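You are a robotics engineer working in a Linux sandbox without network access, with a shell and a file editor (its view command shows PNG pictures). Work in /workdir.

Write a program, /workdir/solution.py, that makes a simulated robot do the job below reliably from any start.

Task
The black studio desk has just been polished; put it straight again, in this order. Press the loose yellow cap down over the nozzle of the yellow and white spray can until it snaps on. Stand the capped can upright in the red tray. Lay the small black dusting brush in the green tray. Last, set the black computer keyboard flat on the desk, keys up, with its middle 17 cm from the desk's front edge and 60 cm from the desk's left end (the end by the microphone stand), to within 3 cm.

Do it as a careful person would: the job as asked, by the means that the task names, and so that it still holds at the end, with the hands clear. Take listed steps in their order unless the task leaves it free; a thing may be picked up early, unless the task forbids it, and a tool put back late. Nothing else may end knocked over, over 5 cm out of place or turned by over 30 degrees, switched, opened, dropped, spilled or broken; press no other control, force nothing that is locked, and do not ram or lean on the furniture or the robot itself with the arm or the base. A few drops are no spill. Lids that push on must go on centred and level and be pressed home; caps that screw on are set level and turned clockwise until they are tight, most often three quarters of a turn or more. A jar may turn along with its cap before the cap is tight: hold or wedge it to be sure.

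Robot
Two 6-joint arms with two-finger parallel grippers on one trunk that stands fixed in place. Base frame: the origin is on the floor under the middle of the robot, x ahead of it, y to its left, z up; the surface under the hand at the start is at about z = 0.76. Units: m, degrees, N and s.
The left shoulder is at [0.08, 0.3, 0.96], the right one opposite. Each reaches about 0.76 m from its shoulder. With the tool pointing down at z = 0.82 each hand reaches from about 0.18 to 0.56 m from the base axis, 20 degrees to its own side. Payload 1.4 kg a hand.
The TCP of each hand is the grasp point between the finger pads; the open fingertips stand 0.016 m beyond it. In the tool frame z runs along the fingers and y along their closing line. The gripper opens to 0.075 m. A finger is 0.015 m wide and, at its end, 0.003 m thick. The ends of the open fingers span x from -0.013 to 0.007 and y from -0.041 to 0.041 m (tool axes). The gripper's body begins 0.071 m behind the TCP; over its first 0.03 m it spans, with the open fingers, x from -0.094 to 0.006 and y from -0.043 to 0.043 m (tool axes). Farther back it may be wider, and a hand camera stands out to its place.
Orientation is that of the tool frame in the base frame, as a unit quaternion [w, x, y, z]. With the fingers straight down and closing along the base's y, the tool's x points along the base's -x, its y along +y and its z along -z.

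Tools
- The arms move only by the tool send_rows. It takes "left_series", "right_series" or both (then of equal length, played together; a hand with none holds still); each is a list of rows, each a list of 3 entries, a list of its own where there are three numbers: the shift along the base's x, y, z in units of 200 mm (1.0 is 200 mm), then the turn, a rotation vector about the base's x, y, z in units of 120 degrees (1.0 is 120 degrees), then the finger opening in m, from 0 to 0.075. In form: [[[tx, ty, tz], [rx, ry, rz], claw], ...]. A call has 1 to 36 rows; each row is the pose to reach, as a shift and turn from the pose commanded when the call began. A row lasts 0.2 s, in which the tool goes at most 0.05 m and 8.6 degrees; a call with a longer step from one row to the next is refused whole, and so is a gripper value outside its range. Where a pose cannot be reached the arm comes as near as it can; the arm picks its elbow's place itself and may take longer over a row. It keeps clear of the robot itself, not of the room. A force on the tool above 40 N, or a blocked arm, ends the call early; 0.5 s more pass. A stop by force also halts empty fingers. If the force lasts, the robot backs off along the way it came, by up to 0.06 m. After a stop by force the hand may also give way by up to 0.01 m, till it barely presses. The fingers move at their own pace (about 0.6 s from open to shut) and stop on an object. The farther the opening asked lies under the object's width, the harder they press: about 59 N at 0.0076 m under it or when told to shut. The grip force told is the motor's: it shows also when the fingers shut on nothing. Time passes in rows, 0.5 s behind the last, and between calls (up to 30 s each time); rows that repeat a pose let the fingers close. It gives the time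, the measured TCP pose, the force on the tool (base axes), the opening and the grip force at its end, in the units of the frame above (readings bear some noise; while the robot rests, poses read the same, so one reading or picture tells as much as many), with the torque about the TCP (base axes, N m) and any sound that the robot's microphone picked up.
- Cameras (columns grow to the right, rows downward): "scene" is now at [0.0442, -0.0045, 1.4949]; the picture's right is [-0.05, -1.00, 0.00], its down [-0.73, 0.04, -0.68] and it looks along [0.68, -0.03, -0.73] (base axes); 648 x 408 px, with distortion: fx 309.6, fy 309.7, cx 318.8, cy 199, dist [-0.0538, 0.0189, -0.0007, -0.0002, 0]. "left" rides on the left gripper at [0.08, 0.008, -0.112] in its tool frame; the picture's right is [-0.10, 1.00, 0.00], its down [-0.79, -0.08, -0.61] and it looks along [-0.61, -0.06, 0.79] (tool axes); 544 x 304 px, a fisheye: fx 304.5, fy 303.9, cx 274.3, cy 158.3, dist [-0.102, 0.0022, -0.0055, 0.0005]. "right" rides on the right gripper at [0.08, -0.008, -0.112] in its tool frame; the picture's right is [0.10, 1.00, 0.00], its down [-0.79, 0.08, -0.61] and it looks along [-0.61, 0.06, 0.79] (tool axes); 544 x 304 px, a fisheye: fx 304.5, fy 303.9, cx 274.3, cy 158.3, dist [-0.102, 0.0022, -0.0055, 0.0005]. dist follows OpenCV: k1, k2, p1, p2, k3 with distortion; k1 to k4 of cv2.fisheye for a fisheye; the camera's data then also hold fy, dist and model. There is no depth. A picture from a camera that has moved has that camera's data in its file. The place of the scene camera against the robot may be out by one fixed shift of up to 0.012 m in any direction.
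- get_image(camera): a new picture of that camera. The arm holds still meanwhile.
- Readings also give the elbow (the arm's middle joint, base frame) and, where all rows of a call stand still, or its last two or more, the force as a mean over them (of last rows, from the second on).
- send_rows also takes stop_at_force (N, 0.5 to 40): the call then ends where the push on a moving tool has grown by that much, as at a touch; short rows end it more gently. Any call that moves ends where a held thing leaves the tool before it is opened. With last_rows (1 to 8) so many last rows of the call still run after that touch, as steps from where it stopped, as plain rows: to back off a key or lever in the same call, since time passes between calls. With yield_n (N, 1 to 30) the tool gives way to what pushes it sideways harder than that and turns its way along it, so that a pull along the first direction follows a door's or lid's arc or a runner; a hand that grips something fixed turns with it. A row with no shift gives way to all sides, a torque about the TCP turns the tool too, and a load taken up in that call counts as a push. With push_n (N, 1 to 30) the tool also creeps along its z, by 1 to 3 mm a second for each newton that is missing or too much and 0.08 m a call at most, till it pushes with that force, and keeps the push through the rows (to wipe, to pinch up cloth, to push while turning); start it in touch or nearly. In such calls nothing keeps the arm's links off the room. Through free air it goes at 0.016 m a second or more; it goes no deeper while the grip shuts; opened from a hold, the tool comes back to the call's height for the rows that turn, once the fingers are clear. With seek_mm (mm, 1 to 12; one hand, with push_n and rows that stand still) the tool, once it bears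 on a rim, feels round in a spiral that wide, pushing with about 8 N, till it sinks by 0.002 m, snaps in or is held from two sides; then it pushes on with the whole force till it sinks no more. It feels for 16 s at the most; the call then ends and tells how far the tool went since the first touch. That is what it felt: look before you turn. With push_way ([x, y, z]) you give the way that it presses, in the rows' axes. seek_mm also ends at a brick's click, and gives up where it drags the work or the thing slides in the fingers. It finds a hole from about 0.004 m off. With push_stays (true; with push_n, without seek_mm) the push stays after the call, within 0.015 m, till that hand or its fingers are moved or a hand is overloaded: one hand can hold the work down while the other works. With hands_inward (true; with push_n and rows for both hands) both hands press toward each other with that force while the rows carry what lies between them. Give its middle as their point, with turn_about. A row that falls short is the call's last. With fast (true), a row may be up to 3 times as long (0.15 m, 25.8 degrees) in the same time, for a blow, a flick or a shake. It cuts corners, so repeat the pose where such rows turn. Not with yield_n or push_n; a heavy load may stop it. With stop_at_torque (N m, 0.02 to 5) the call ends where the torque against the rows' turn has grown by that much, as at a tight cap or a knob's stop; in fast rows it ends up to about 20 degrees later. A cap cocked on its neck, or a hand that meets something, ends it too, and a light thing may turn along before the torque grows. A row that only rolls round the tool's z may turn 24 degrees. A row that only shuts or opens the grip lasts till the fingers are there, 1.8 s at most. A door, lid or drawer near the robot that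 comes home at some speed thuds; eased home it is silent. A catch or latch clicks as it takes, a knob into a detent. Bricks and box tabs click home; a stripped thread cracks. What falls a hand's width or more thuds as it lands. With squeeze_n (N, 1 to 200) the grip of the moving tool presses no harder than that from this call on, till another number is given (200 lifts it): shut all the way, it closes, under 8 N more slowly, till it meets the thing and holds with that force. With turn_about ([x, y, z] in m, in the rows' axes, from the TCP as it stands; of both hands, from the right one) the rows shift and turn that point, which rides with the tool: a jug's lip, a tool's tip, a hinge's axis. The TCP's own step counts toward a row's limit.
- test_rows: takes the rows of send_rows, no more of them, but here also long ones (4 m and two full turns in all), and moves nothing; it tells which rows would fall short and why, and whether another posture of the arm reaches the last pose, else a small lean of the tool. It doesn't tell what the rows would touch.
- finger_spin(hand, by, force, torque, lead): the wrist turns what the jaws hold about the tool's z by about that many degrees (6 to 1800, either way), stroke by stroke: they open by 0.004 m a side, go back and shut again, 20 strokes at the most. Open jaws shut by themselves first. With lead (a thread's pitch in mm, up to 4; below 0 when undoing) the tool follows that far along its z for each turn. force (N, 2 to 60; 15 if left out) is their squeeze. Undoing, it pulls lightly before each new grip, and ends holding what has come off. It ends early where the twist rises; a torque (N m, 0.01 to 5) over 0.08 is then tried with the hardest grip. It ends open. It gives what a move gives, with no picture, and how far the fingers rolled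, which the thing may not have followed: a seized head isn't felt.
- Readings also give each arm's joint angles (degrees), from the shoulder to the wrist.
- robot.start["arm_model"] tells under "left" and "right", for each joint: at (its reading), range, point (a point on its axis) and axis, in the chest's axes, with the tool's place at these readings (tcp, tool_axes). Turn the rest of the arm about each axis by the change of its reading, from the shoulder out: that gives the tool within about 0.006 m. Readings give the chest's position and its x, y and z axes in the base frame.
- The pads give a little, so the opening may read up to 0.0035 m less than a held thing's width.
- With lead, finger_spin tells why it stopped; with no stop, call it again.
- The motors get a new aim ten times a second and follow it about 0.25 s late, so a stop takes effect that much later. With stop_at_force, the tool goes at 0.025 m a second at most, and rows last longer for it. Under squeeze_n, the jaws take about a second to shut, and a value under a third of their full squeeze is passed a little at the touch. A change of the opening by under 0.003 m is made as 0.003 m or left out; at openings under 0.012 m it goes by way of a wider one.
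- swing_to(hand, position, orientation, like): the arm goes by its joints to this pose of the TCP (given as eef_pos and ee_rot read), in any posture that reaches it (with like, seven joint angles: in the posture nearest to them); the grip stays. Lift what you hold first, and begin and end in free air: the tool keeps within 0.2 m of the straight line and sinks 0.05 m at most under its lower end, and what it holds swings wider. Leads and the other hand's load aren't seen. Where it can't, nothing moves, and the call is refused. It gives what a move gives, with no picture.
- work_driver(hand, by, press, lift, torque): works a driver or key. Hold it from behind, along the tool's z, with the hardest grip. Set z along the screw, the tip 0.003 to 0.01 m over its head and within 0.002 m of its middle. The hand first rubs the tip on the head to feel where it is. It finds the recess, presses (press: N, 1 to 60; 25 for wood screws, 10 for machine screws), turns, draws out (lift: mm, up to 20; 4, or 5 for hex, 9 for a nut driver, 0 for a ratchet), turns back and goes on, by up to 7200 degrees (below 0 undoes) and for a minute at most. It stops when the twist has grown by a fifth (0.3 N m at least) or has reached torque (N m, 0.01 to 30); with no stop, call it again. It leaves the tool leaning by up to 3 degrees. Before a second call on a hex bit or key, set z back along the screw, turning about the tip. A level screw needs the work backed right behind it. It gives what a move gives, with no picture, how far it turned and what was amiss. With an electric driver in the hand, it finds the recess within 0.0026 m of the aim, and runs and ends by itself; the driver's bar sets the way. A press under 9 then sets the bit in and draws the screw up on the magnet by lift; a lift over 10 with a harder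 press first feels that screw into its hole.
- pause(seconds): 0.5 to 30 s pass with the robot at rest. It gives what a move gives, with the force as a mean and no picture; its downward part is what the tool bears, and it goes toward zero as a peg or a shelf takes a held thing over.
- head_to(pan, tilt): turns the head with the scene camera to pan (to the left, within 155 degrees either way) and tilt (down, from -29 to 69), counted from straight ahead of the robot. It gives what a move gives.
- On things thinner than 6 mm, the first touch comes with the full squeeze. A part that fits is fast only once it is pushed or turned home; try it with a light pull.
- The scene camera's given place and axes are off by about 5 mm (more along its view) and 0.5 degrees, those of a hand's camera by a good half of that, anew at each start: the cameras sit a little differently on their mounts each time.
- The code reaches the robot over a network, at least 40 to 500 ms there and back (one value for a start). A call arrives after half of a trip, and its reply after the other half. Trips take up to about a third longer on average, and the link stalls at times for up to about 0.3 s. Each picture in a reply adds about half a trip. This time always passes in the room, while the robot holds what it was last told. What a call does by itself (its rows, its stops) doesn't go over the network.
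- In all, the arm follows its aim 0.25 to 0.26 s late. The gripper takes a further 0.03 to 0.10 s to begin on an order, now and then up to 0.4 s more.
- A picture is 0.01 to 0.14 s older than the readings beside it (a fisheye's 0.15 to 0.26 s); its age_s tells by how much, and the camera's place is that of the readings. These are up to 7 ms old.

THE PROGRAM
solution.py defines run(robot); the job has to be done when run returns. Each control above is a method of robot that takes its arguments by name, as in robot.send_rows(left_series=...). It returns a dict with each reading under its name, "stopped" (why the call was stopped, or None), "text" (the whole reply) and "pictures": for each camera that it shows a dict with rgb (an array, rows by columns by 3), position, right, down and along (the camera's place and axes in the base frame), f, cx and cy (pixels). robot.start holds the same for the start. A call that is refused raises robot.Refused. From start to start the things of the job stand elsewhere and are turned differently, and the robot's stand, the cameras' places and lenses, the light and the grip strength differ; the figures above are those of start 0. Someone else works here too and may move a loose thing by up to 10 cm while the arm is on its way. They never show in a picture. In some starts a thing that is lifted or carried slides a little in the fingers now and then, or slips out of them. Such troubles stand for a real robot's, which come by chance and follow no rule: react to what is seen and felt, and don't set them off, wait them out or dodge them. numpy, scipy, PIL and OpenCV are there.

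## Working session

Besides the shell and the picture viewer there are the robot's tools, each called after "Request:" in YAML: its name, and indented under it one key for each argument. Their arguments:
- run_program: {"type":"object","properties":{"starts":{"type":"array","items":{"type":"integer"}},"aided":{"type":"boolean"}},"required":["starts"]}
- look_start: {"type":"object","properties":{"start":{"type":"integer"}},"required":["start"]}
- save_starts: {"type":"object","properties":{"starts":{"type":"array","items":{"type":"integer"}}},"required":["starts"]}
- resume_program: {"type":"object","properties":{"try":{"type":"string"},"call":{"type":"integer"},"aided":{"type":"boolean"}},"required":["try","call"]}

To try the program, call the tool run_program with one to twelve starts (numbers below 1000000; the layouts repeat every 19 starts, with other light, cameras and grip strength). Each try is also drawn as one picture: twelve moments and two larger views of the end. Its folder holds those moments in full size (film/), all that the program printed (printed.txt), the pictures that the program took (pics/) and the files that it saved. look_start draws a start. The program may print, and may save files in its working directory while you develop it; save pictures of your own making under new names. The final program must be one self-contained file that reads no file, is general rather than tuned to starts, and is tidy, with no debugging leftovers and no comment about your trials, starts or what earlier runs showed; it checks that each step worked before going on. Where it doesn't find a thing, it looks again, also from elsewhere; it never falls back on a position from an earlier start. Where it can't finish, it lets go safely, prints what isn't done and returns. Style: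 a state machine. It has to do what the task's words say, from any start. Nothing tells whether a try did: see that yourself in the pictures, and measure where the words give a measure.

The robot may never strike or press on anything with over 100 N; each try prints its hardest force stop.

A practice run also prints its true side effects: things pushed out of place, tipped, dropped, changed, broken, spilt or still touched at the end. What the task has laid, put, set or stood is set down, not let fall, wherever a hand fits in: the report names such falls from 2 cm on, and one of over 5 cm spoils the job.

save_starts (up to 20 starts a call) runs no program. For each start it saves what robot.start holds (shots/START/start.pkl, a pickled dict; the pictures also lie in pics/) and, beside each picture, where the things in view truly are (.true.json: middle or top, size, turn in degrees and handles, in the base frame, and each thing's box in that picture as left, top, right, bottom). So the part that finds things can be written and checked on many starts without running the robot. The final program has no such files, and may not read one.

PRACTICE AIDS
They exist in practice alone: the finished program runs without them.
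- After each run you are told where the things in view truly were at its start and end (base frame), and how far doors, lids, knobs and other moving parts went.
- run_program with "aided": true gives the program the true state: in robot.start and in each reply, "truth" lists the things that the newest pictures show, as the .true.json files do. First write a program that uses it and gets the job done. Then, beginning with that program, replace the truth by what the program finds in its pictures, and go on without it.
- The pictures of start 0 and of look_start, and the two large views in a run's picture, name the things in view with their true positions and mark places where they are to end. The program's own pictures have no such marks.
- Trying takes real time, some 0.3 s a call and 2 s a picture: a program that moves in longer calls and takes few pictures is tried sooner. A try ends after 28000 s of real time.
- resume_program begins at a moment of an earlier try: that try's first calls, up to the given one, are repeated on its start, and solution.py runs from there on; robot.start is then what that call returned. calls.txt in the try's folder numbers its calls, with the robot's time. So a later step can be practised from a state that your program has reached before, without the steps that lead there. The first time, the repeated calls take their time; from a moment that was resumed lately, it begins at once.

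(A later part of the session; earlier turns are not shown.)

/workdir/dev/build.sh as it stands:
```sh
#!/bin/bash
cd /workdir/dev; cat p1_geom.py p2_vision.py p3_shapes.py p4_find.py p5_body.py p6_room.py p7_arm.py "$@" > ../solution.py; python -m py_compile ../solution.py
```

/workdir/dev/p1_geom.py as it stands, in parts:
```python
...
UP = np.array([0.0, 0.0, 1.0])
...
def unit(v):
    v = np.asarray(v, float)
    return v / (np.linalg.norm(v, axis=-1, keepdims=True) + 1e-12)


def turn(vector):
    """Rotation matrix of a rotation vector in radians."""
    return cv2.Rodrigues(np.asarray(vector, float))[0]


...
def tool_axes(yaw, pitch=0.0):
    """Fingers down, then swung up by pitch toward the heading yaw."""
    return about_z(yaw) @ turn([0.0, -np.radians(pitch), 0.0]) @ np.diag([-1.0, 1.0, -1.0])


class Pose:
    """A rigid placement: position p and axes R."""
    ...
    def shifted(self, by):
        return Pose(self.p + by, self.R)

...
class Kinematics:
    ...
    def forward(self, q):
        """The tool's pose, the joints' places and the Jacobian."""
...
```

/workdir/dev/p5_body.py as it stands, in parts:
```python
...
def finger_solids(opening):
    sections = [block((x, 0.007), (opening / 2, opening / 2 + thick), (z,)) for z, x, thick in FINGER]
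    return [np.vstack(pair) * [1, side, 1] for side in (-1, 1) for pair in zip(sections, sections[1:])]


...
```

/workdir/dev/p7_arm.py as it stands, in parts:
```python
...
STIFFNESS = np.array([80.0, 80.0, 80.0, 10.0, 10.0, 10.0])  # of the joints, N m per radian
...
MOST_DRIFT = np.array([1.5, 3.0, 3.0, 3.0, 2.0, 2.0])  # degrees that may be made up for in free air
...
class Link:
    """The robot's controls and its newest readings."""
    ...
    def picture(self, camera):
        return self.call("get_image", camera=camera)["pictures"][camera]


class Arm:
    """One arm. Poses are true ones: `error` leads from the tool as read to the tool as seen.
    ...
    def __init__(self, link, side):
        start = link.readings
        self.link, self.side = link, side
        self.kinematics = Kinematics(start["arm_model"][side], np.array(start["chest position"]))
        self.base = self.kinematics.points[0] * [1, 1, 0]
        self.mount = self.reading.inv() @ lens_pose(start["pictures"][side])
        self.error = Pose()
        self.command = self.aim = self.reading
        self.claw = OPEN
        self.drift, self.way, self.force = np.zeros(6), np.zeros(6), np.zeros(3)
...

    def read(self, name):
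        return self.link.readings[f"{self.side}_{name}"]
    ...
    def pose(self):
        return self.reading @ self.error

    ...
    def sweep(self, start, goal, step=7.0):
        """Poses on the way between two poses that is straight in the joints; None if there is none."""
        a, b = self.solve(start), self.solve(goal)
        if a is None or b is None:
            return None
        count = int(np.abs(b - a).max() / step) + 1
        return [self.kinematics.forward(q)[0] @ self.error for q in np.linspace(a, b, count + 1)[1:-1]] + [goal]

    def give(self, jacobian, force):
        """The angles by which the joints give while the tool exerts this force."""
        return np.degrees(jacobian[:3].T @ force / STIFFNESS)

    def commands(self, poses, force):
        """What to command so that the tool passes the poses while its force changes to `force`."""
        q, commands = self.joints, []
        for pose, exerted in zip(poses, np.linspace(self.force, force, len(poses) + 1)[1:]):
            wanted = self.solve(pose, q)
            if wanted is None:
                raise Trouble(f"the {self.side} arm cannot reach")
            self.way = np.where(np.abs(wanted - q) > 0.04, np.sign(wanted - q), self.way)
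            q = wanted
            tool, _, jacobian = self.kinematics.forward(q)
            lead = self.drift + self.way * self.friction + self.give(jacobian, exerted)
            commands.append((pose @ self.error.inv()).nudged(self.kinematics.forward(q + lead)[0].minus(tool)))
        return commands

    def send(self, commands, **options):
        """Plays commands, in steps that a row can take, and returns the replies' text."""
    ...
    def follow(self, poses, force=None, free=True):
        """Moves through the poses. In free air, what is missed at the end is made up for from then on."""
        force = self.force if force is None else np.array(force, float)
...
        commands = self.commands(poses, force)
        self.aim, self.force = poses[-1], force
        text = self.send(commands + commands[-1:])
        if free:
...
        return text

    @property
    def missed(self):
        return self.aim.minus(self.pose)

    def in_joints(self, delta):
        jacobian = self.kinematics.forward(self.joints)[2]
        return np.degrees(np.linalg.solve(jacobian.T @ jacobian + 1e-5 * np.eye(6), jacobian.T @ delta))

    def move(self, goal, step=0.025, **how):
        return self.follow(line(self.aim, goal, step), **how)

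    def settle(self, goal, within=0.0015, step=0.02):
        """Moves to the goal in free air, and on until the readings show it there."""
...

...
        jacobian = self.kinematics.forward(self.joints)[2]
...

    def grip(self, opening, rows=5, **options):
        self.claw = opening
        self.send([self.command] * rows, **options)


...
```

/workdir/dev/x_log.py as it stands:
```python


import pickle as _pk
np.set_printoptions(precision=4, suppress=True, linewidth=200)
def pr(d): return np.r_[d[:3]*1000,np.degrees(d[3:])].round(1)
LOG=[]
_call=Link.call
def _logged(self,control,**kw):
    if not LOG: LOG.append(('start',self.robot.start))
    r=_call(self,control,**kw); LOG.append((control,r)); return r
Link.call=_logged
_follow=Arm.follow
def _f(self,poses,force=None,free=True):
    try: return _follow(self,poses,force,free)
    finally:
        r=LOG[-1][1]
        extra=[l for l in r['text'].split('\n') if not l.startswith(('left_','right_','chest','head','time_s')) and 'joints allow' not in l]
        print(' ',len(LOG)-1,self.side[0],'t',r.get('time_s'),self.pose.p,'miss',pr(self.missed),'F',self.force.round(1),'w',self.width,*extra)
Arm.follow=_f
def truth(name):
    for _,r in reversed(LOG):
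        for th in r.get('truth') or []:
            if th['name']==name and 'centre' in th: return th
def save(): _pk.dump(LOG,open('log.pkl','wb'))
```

View /workdir/pics/a.png

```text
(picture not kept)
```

```bash
cd /workdir/dev; python - <<'E'
s=open('p7_arm.py').read()
s=s.replace('''FRICTION = np.array([0.2, 0.5, 0.35, 0.2, 0.15, 0.12])  # degrees by which the joints trail''','''FRICTION = np.array([0.15, 0.35, 0.25, 0.15, 0.12, 0.1])  # degrees by which the joints trail, as a first guess''')
s=s.replace('''        self.drift, self.way, self.force = np.zeros(6), np.zeros(6), np.zeros(3)

    def read''','''        self.drift, self.way, self.force = np.zeros(6), np.zeros(6), np.zeros(3)
        self.friction = FRICTION.copy()

    def read''')
s=s.replace("self.way * FRICTION + self.give","self.way * self.friction + self.give")
s=s.replace('''        commands = self.commands(poses, force)
        self.aim, self.force = poses[-1], force
        text = self.send(commands + commands[-1:])
        if free:
            self.drift = np.clip(self.drift + self.in_joints(self.missed), -MOST_DRIFT, MOST_DRIFT)
        return text
''','''        way, joints = self.way, self.joints
        commands = self.commands(poses, force)
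        self.aim, self.force = poses[-1], force
        text = self.send(commands + commands[-1:])
        if free:
            short = self.in_joints(self.missed)
            turned_back = (way * self.way < 0) & (np.abs(self.joints - joints).max() < 5)
            friction = np.clip(self.friction + 0.4 * short * self.way * turned_back, 0, 2.5 * FRICTION)
            self.drift = np.clip(self.drift + 0.9 * short - (friction - self.friction) * self.way, -MOST_DRIFT, MOST_DRIFT)
            self.friction = friction
        return text
''')
s=s.replace('''    def grip(self, opening''','''    def bear_on(self, way):
        """In touch with something: returns the force along `way` that would undo the present lag,
        and makes up for the part of the miss that this force does not explain."""
        jacobian = self.kinematics.forward(self.joints)[2]
        per_newton = jacobian @ np.radians(self.give(jacobian, way))
        lacking = (self.missed[:3] @ way) / (per_newton[:3] @ way)
        self.drift = self.drift + 0.6 * self.in_joints(self.missed - lacking * per_newton)
        return lacking

    def grip(self, opening''')
open('p7_arm.py','w').write(s)
E
cat > e4.py <<'E'
def run(robot):
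    try: body(robot)
    finally: save()
def body(robot):
    l=Link(robot); L=Arm(l,'left'); l.picture('scene')
    L.claw=0
    L.move(Pose([.3,.3,.9],tool_axes(0,0)))
    def push(d,R,dist,slope,half,tip=.004):
        d=np.array(d,float); l.picture('scene')
        c=np.array(truth('computer keyboard')['centre']); print('PUSH',d,slope,c)
        low=(np.vstack(finger_solids(0))@R.T)[:,2].min()
        p=c-d*(half+.022); p[2]=.76+tip-low
        L.follow(L.sweep(L.aim,Pose(p+[0,0,.08],R))); L.settle(Pose(p,R))
        f=0; way=unit(d-slope*UP); s=0
        for i in range(16):
            s=(L.pose.p-p)@d
            if s>dist+.022 or f>16 or L.missed[2]<-.005: break
            try: L.move(Pose(p+(s+.014)*d,R),.007,force=f*way,free=False)
            except Trouble as e: print(e); break
            f=max(0,f+.7*L.bear_on(way))
            l.picture('scene'); k=truth('computer keyboard')
            print('      gap %.1f'%(1000*((k['centre']-L.pose.p)@d-half)),k['centre'],k['yaw'],L.read('ft_force'),[(t['name'],t['now']) for t in LOG[-1][1]['truth'] if 'key' in t['name'] and abs(t.get('now',0))>1e-4])
        L.drift*=0; L.move(Pose(p+(s-.02)*d,R),force=[0,0,0],free=False); L.move(L.aim.shifted([0,0,.08]))
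    push([0,-1,0],turn(np.radians([0,-12,0]))@tool_axes(90,-6),.04,0,.221)
    push([0,-1,0],tool_axes(0,15),.04,.25,.221)
    push([1,0,0],tool_axes(90,0),.05,.25,.071,.006)
    push([1,0,0],tool_axes(0,30),.04,0.1,.071)
E
./build.sh x_log.py e4.py
```

```text
(no output)
```

Request:
run_program:
  starts: [6]
  aided: true

```text
start 6: the program crashed; ended at 79 s after 95 calls; force stops 0; side effects: none; picture: runs/009_start6/film.png
truly, at the start (base frame, m): furniture polish can middle [0.503, -0.048, 0.857], turned -139.0 degrees; reject tray top [0.48, -0.18, 0.763], turned -90.0 degrees; dusting brush middle [0.316, -0.153, 0.777], turned 160.0 degrees; tested tray top [0.43, -0.3, 0.763], turned 0.0 degrees; computer keyboard middle [0.319, 0.378, 0.768], turned -91.0 degrees; studio desk middle [0.66, -0.572, 0.384], turned -90.0 degrees; print key middle [0.37, 0.293, 0.784], slid to -0.0 (shut 0.0, open 0.004); f twelve key middle [0.37, 0.317, 0.784], slid to -0.0 (shut 0.0, open 0.004); scroll key middle [0.37, 0.274, 0.784], slid to -0.0 (shut 0.0, open 0.004); f eleven key middle [0.37, 0.335, 0.784], slid to -0.0 (shut 0.0, open 0.004); pause key middle [0.369, 0.256, 0.784], slid to -0.0 (shut 0.0, open 0.004); insert key middle [0.345, 0.293, 0.784], slid to -0.0 (shut 0.0, open 0.004); home key middle [0.345, 0.275, 0.784], slid to -0.0 (shut 0.0, open 0.004); backspace key middle [0.346, 0.326, 0.784], slid to -0.0 (shut 0.0, open 0.004); f ten key middle [0.371, 0.354, 0.784], slid to -0.0 (shut 0.0, open 0.004); page up key middle [0.345, 0.256, 0.784], slid to -0.0 (shut 0.0, open 0.004)
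truly, at the end (base frame, m): furniture polish can middle [0.503, -0.048, 0.857], turned -139.0 degrees; reject tray top [0.48, -0.18, 0.763], turned -90.0 degrees; dusting brush middle [0.316, -0.153, 0.777], turned 160.0 degrees; tested tray top [0.43, -0.3, 0.763], turned 0.0 degrees; computer keyboard middle [0.39, 0.319, 0.768], turned -91.0 degrees; studio desk middle [0.66, -0.572, 0.384], turned -90.0 degrees; function key middle [0.342, 0.309, 0.784], slid to -0.0 (shut 0.0, open 0.004); right alt key middle [0.343, 0.332, 0.784], slid to -0.0 (shut 0.0, open 0.004); menu key middle [0.342, 0.285, 0.784], slid to -0.0 (shut 0.0, open 0.004); slash key middle [0.361, 0.31, 0.784], slid to -0.0 (shut 0.0, open 0.004); period key middle [0.361, 0.329, 0.784], slid to -0.0 (shut 0.0, open 0.004); comma key middle [0.362, 0.348, 0.784], slid to -0.0 (shut 0.0, open 0.004); right control key middle [0.341, 0.262, 0.784], slid to -0.0 (shut 0.0, open 0.004); right shift key middle [0.36, 0.275, 0.784], slid to -0.0 (shut 0.0, open 0.004); m key middle [0.362, 0.367, 0.784], slid to -0.0 (shut 0.0, open 0.004); semicolon key middle [0.38, 0.319, 0.784], slid to -0.0 (shut 0.0, open 0.004)
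truly, parts that move: print key slides from 0 (shut) to 4 (open) mm: -0 at the start, -0 to -0 on the way, -0 at the end; f twelve key slides from 0 (shut) to 4 (open) mm: -0 at the start, -0 to -0 on the way, -0 at the end; scroll key slides from 0 (shut) to 4 (open) mm: -0 at the start, -0 to -0 on the way, -0 at the end; f eleven key slides from 0 (shut) to 4 (open) mm: -0 at the start, -0 to -0 on the way, -0 at the end; pause key slides from 0 (shut) to 4 (open) mm: -0 at the start, -0 to -0 on the way, -0 at the end; insert key slides from 0 (shut) to 4 (open) mm: -0 at the start, -0 to -0 on the way, -0 at the end; home key slides from 0 (shut) to 4 (open) mm: -0 at the start, -0 to -0 on the way, -0 at the end; backspace key slides from 0 (shut) to 4 (open) mm: -0 at the start, -0 to -0 on the way, -0 at the end
  83 l t 67.2 [0.2716 0.316  0.7821] miss [ 5.4  3.  -0.1  0.4 -1.2  0.2] F [11.4  0.  -2.8] w 0.0
      gap -2.6 [0.34, 0.318, 0.768] -91.0 [-14.5, 1.5, 8.5] []
  85 l t 68.5 [0.2769 0.3158 0.7822] miss [ 8.7  3.2 -0.2  0.7 -1.5  0.2] F [11.8  0.  -3. ] w 0.0
      gap -1.9 [0.346, 0.318, 0.768] -91.0 [-14.5, 2.6, 7.6] []
  87 l t 69.7 [0.2927 0.3159 0.781 ] miss [-1.8  3.1  1.   0.7  0.2  0.2] F [12.6  0.  -3.2] w 0.0
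      gap -1.7 [0.362, 0.318, 0.768] -91.0 [-18.3, 1.1, 8.9] []
  89 l t 71.2 [0.3146 0.3178 0.7813] miss [-7.9  1.2  0.7  0.2  1.9 -0.2] F [12.4  0.  -3.1] w 0.0
      gap -1.6 [0.384, 0.319, 0.768] -91.0 [-14.3, 2.4, 10.1] []
  91 l t 72.9 [0.2725 0.3194 0.7816] miss [ 0.2 -0.4  0.4  0.   0.5 -0.1] F [0. 0. 0.] w 0.0
  92 l t 74.5 [0.272  0.3182 0.8612] miss [ 0.7  0.8  0.8  0.2 -0.   0.1] F [0. 0. 0.] w 0.0
PUSH [1. 0. 0.] 0.1 [0.39  0.319 0.768]
  94 l t 77.9 [0.2972 0.3193 0.8633] miss [-0.2 -0.3 -1.9 -0.1 -0.3 -0.4] F [0. 0. 0.] w 0.0
  95 l t 79.1 [0.296  0.3192 0.8134] miss [0. 0. 0. 0. 0. 0.] F [0. 0. 0.] w 0.0 left hand out of reach, approached as far as the arm can: row 3 (row 3: the arm would meet the robot's body; short by 0.012 m and 0.0 degrees)
Traceback (most recent call last):
  File "solution.py", line 1036, in run
    try: body(robot)
         ~~~~^^^^^^^
  File "solution.py", line 1061, in body
    push([1,0,0],tool_axes(0,30),.04,0.1,.071)
    ~~~~^^^^^^^^^^^^^^^^^^^^^^^^^^^^^^^^^^^^^^
  File "solution.py", line 1047, in push
    L.follow(L.sweep(L.aim,Pose(p+[0,0,.08],R))); L.settle(Pose(p,R))
                                                  ~~~~~~~~^^^^^^^^^^^
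  File "solution.py", line 986, in settle
    self.move(goal, step)
    ~~~~~~~~~^^^^^^^^^^^^
  File "solution.py", line 981, in move
    return self.follow(line(self.aim, goal, step), **how)
           ~~~~~~~~~~~^^^^^^^^^^^^^^^^^^^^^^^^^^^^^^^^^^^
  File "solution.py", line 1024, in _f
    try: return _follow(self,poses,force,free)
                ~~~~~~~^^^^^^^^^^^^^^^^^^^^^^^
  File "solution.py", line 963, in follow
    text = self.send(commands + commands[-1:])
  File "solution.py", line 954, in send
    raise Trouble(f"the {self.side} arm stopped: {reply['stopped'] or 'out of reach'}")
<run_path>.Trouble: the left arm stopped: out of reach
```

```bash
cd /workdir; cat $(ls -d runs/*_start6 | tail -1)/printed.txt | sed 's/  */ /g; s/ w 0.0//; s/\[ /[/g' | awk '/gap/{printf "%s\n",$0;next}{printf "\n%s",$0}' | grep -v '^$' | cut -c1-200
```

```text
 2 l t 1.7 [0.3002 0.3017 0.8991] miss [-0.2 -1.7 0.9 -0. 0. -0. ] F [0. 0. 0.]
PUSH [0. -1. 0.] 0 [0.319 0.378 0.768]
 4 l t 6.3 [0.3195 0.6213 0.8642] miss [-0.5 -0.3 -2.7 -0.4 -0.2 0.2] F [0. 0. 0.]
 5 l t 8.1 [0.3185 0.6211 0.7814] miss [0.5 -0.1 0.1 0. -0.1 -0. ] F [0. 0. 0.]
 6 l t 9.3 [0.3206 0.6152 0.7811] miss [-1.6 -8.1 0.4 -1.3 0.6 -0.2] F [0. -0. 0.] gap 16.2 [0.319, 0.378, 0.768] -91.0 [1.0, 5.4, 1.4] []
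 8 l t 10.4 [0.3188 0.6022 0.7813] miss [0.2 -1. 0.2 -0.3 0.2 -0.2] F [0. -0.8 0. ] gap 3.2 [0.319, 0.378, 0.768] -91.0 [-0.8, 2.0, 0.5] []
 10 l t 11.7 [0.3187 0.6009 0.7813] miss [0.3 -12.7 0.2 -2.3 0.7 -0.7] F [0. -0.9 0. ] gap 1.9 [0.319, 0.378, 0.768] -91.0 [0.5, 7.0, -0.2] []
 12 l t 12.8 [0.3189 0.6 0.7812] miss [0.1 -13.1 0.3 -2.7 0.3 -0.6] F [0. -2.2 0. ] gap 1.0 [0.319, 0.378, 0.768] -91.0 [-1.1, 6.8, -0.3] []
 14 l t 13.9 [0.3192 0.5995 0.7812] miss [-0.2 -13.5 0.3 -2.7 0.3 -0.4] F [0. -3.5 0. ] gap 0.5 [0.319, 0.378, 0.768] -91.0 [-1.6, 9.6, -0.5] []
 16 l t 15.0 [0.3223 0.5947 0.7824] miss [-3.3 -9.2 -0.9 -2.6 0.4 -0.1] F [0. -4.8 0. ] gap 0.7 [0.32, 0.373, 0.768] -91.0 [-0.3, 9.6, -1.1] []
 18 l t 16.1 [0.3234 0.5892 0.7835] miss [-4.4 -8.5 -2. -2.5 0.5 -0. ] F [0. -5.8 0. ] gap 0.2 [0.32, 0.368, 0.768] -91.0 [0.9, 10.5, -1.9] []
 20 l t 17.2 [0.3231 0.5834 0.7835] miss [-4.1 -8.2 -2. -2. 1.1 -0.2] F [0. -6.6 0. ] gap 0.4 [0.32, 0.362, 0.768] -91.0 [-0.9, 10.0, 0.5] []
 22 l t 18.3 [0.3224 0.5745 0.7836] miss [-3.4 -5.1 -2.1 -0.8 0.9 -0.1] F [0. -7.5 0. ] gap 0.5 [0.319, 0.353, 0.768] -91.0 [0.9, 11.0, 0.8] []
 24 l t 19.6 [0.3222 0.5663 0.7834] miss [-3.2 -5.8 -1.9 -1.1 0.8 -0.1] F [0. -8. 0.] gap 0.3 [0.319, 0.345, 0.768] -91.0 [-1.0, 8.7, 0.4] []
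 26 l t 20.9 [0.321 0.5527 0.7836] miss [-2. -0.4 -2.1 -0.4 0.1 -0.1] F [0. -8.6 0. ] gap 1.7 [0.318, 0.33, 0.768] -91.0 [1.1, 8.6, -1.6] []
 28 l t 22.2 [0.3182 0.5741 0.7832] miss [0.8 -1.4 -1.7 0.2 0. -0.1] F [0. 0. 0.]
 29 l t 23.8 [0.3189 0.5716 0.8575] miss [0.1 1.1 4. 0.4 -0.3 -0.2] F [0. 0. 0.]
PUSH [0. -1. 0.] 0.25 [0.318 0.328 0.768]
 31 l t 27.1 [0.3174 0.5712 0.8632] miss [0.6 -0.2 -1.9 0.2 0.2 -0.1] F [0. 0. 0.]
 32 l t 28.7 [0.319 0.5715 0.784 ] miss [-1. -0.5 -2.7 -0.4 0.2 0.2] F [0. 0. 0.]
 33 l t 29.7 [0.3166 0.57 0.7794] miss [1.4 1. 1.9 0.2 -0.3 -0.1] F [0. 0. 0.]
 34 l t 30.7 [0.3181 0.5726 0.7805] miss [-0.1 -1.6 0.8 -0.2 0.1 -0.1] F [0. 0. 0.]
 35 l t 31.7 [0.3186 0.5697 0.7804] miss [-0.6 1.3 0.9 0.1 -0.2 0.1] F [0. 0. 0.]
 36 l t 32.7 [0.3186 0.5711 0.7818] miss [-0.6 -0.1 -0.5 -0.1 0.1 -0. ] F [0. 0. 0.]
 37 l t 33.9 [0.3174 0.5564 0.7809] miss [0.6 0.7 0.4 -0. -0.3 0.2] F [0. -0. -0.] gap 7.4 [0.318, 0.328, 0.768] -91.0 [-0.4, 0.3, -2.2] []
 39 l t 35.4 [0.3184 0.5472 0.7819] miss [-0.4 -4.8 -0.6 -0.7 0.1 0.3] F [0. -0. -0.] gap -1.8 [0.318, 0.328, 0.768] -91.0 [-0.2, 2.4, -2.2] []
 41 l t 36.7 [0.3186 0.5462 0.7821] miss [-0.6 -13. -0.8 -2.5 0.5 -0.3] F [0. -0.5 -0.1] gap -2.8 [0.318, 0.328, 0.768] -91.0 [1.3, 5.9, -3.0] []
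 43 l t 37.8 [0.3191 0.5445 0.7831] miss [-1.1 -12.3 -1.8 -2.4 0.4 -0.4] F [0. -1.7 -0.4] gap -4.5 [0.318, 0.328, 0.768] -91.0 [1.9, 8.1, -3.3] []
 45 l t 38.9 [0.3202 0.5411 0.785 ] miss [-2.2 -10.6 -3.7 -2.5 0.5 -0.4] F [0. -2.9 -0.7] gap -5.9 [0.318, 0.326, 0.768] -91.0 [0.9, 7.7, -1.7] []
 47 l t 40.0 [0.321 0.5389 0.7855] miss [-3. -11.8 -4.2 -2.6 0.6 -0.3] F [0. -4. -1.] gap -7.1 [0.319, 0.325, 0.768] -91.0 [-0.3, 8.0, -0.5] []
 49 l t 41.1 [0.3218 0.5372 0.7858] miss [-3.8 -12.3 -4.5 -2.4 0.8 -0.2] F [0. -5.2 -1.3] gap -6.8 [0.319, 0.323, 0.768] -91.0 [0.3, 10.2, -1.3] []
 51 l t 42.2 [0.3231 0.5325 0.7869] miss [-5.1 -9.3 -5.6 -2.5 1. 0. ] F [0. -6.5 -1.6] gap -7.5 [0.319, 0.319, 0.768] -91.0 [0.6, 10.0, 0.8] []
 53 l t 43.6 [0.3199 0.553 0.7828] miss [-1.9 -0.5 -1.5 -0.6 -0.5 0.3] F [0. 0. 0.]
 54 l t 45.1 [0.3177 0.5528 0.8602] miss [0.3 -0.3 1.1 0.1 -0.4 0. ] F [0. 0. 0.]
PUSH [1. 0. 0.] 0.25 [0.319 0.319 0.768]
 56 l t 49.5 [0.2281 0.3182 0.8632] miss [-2.1 0.8 -1.2 0.2 1. 0.1] F [0. 0. 0.]
 57 l t 51.1 [0.2225 0.3183 0.782 ] miss [3.5 0.7 0. 0.1 -0.7 -0. ] F [0. 0. 0.]
 58 l t 52.1 [0.2262 0.3195 0.7814] miss [-0.2 -0.5 0.6 -0.1 0.1 -0. ] F [0. 0. 0.]
 59 l t 53.5 [0.2389 0.319 0.7805] miss [1.3 0. 1.5 0.2 -0.3 0.2] F [0. 0. -0.] gap 9.1 [0.319, 0.319, 0.768] -91.0 [-3.4, 0.6, 0.3] []
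 61 l t 54.8 [0.2475 0.3184 0.7806] miss [5.4 0.6 1.4 -0. -1.1 -0.2] F [0.1 0. -0. ] gap 0.5 [0.319, 0.319, 0.768] -91.0 [-3.8, 0.9, 0.3] []
 63 l t 56.1 [0.2482 0.318 0.7809] miss [13.3 1. 1.1 -0.2 -3.1 0.2] F [0.5 0. -0.1] gap -0.2 [0.319, 0.319, 0.768] -91.0 [-5.8, 0.8, 1.3] []
 65 l t 57.2 [0.2487 0.3182 0.781 ] miss [13.5 0.8 1. -0. -2.9 0.2] F [1.7 0. -0.4] gap -0.7 [0.319, 0.319, 0.768] -91.0 [-0.6, 1.2, -2.3] []
 67 l t 58.3 [0.2489 0.3181 0.7811] miss [13.8 0.9 0.9 -0.2 -2.9 0.2] F [2.8 0. -0.7] gap -0.9 [0.319, 0.319, 0.768] -91.0 [-4.1, 3.3, -3.5] []
 69 l t 59.4 [0.2494 0.318 0.7812] miss [13.5 1. 0.8 -0.1 -2.8 0.3] F [4. 0. -1.] gap -0.4 [0.32, 0.319, 0.768] -91.0 [-7.4, 2.6, -2.6] []
 71 l t 60.5 [0.2498 0.318 0.7811] miss [13.6 1. 0.9 -0.2 -2.8 0.4] F [5.2 0. -1.3] gap -0.8 [0.32, 0.319, 0.768] -91.0 [-9.3, 2.0, 4.4] []
 73 l t 61.6 [0.2502 0.318 0.7811] miss [13.6 1. 0.9 -0. -2.9 0.4] F [6.3 0. -1.6] gap -1.2 [0.32, 0.319, 0.768] -91.0 [-8.9, 3.8, 4.0] []
 75 l t 62.7 [0.2564 0.317 0.7824] miss [7.8 2. -0.4 0.5 -1.6 0.2] F [7.5 0. -1.9] gap -2.4 [0.325, 0.319, 0.768] -91.0 [-10.6, 0.6, 0.7] []
 77 l t 63.8 [0.2591 0.3169 0.7826] miss [11.3 2.1 -0.6 0.7 -2.4 0.4] F [8.2 0. -2.1] gap -2.1 [0.328, 0.319, 0.768] -91.0 [-13.8, 2.5, 6.2] []
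 79 l t 65.0 [0.2595 0.317 0.7826] miss [13.6 2. -0.6 0.8 -2.6 0.3] F [9.2 0. -2.3] gap -2.5 [0.328, 0.319, 0.768] -91.0 [-15.7, 2.1, 9.1] []
 81 l t 66.1 [0.263 0.3165 0.7823] miss [10.5 2.5 -0.3 0.6 -2.5 0.2] F [10.4 0. -2.6] gap -3.0 [0.331, 0.318, 0.768] -91.0 [-13.6, 3.7, 7.1] []
 83 l t 67.2 [0.2716 0.316 0.7821] miss [5.4 3. -0.1 0.4 -1.2 0.2] F [11.4 0. -2.8] gap -2.6 [0.34, 0.318, 0.768] -91.0 [-14.5, 1.5, 8.5] []
 85 l t 68.5 [0.2769 0.3158 0.7822] miss [8.7 3.2 -0.2 0.7 -1.5 0.2] F [11.8 0. -3. ] gap -1.9 [0.346, 0.318, 0.768] -91.0 [-14.5, 2.6, 7.6] []
 87 l t 69.7 [0.2927 0.3159 0.781 ] miss [-1.8 3.1 1. 0.7 0.2 0.2] F [12.6 0. -3.2] gap -1.7 [0.362, 0.318, 0.768] -91.0 [-18.3, 1.1, 8.9] []
 89 l t 71.2 [0.3146 0.3178 0.7813] miss [-7.9 1.2 0.7 0.2 1.9 -0.2] F [12.4 0. -3.1] gap -1.6 [0.384, 0.319, 0.768] -91.0 [-14.3, 2.4, 10.1] []
 91 l t 72.9 [0.2725 0.3194 0.7816] miss [0.2 -0.4 0.4 0. 0.5 -0.1] F [0. 0. 0.]
 92 l t 74.5 [0.272 0.3182 0.8612] miss [0.7 0.8 0.8 0.2 -0. 0.1] F [0. 0. 0.]
PUSH [1. 0. 0.] 0.1 [0.39 0.319 0.768]
 94 l t 77.9 [0.2972 0.3193 0.8633] miss [-0.2 -0.3 -1.9 -0.1 -0.3 -0.4] F [0. 0. 0.]
 95 l t 79.1 [0.296 0.3192 0.8134] miss [0. 0. 0. 0. 0. 0.] F [0. 0. 0.] left hand out of reach, approached as far as the arm can: row 3 (row 3: the arm would meet the robot's body; short by 0.012 m a
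Traceback (most recent call last):
 File "solution.py", line 1036, in run
 try: body(robot)
 ~~~~^^^^^^^
 File "solution.py", line 1061, in body
 push([1,0,0],tool_axes(0,30),.04,0.1,.071)
 ~~~~^^^^^^^^^^^^^^^^^^^^^^^^^^^^^^^^^^^^^^
 File "solution.py", line 1047, in push
 L.follow(L.sweep(L.aim,Pose(p+[0,0,.08],R))); L.settle(Pose(p,R))
 ~~~~~~~~^^^^^^^^^^^
 File "solution.py", line 986, in settle
 self.move(goal, step)
 ~~~~~~~~~^^^^^^^^^^^^
 File "solution.py", line 981, in move
 return self.follow(line(self.aim, goal, step), **how)
 ~~~~~~~~~~~^^^^^^^^^^^^^^^^^^^^^^^^^^^^^^^^^^^
 File "solution.py", line 1024, in _f
 try: return _follow(self,poses,force,free)
 ~~~~~~~^^^^^^^^^^^^^^^^^^^^^^^
 File "solution.py", line 963, in follow
 text = self.send(commands + commands[-1:])
 File "solution.py", line 954, in send
 raise Trouble(f"the {self.side} arm stopped: {reply['stopped'] or 'out of reach'}")
<run_path>.Trouble: the left arm stopped: out of reach
```

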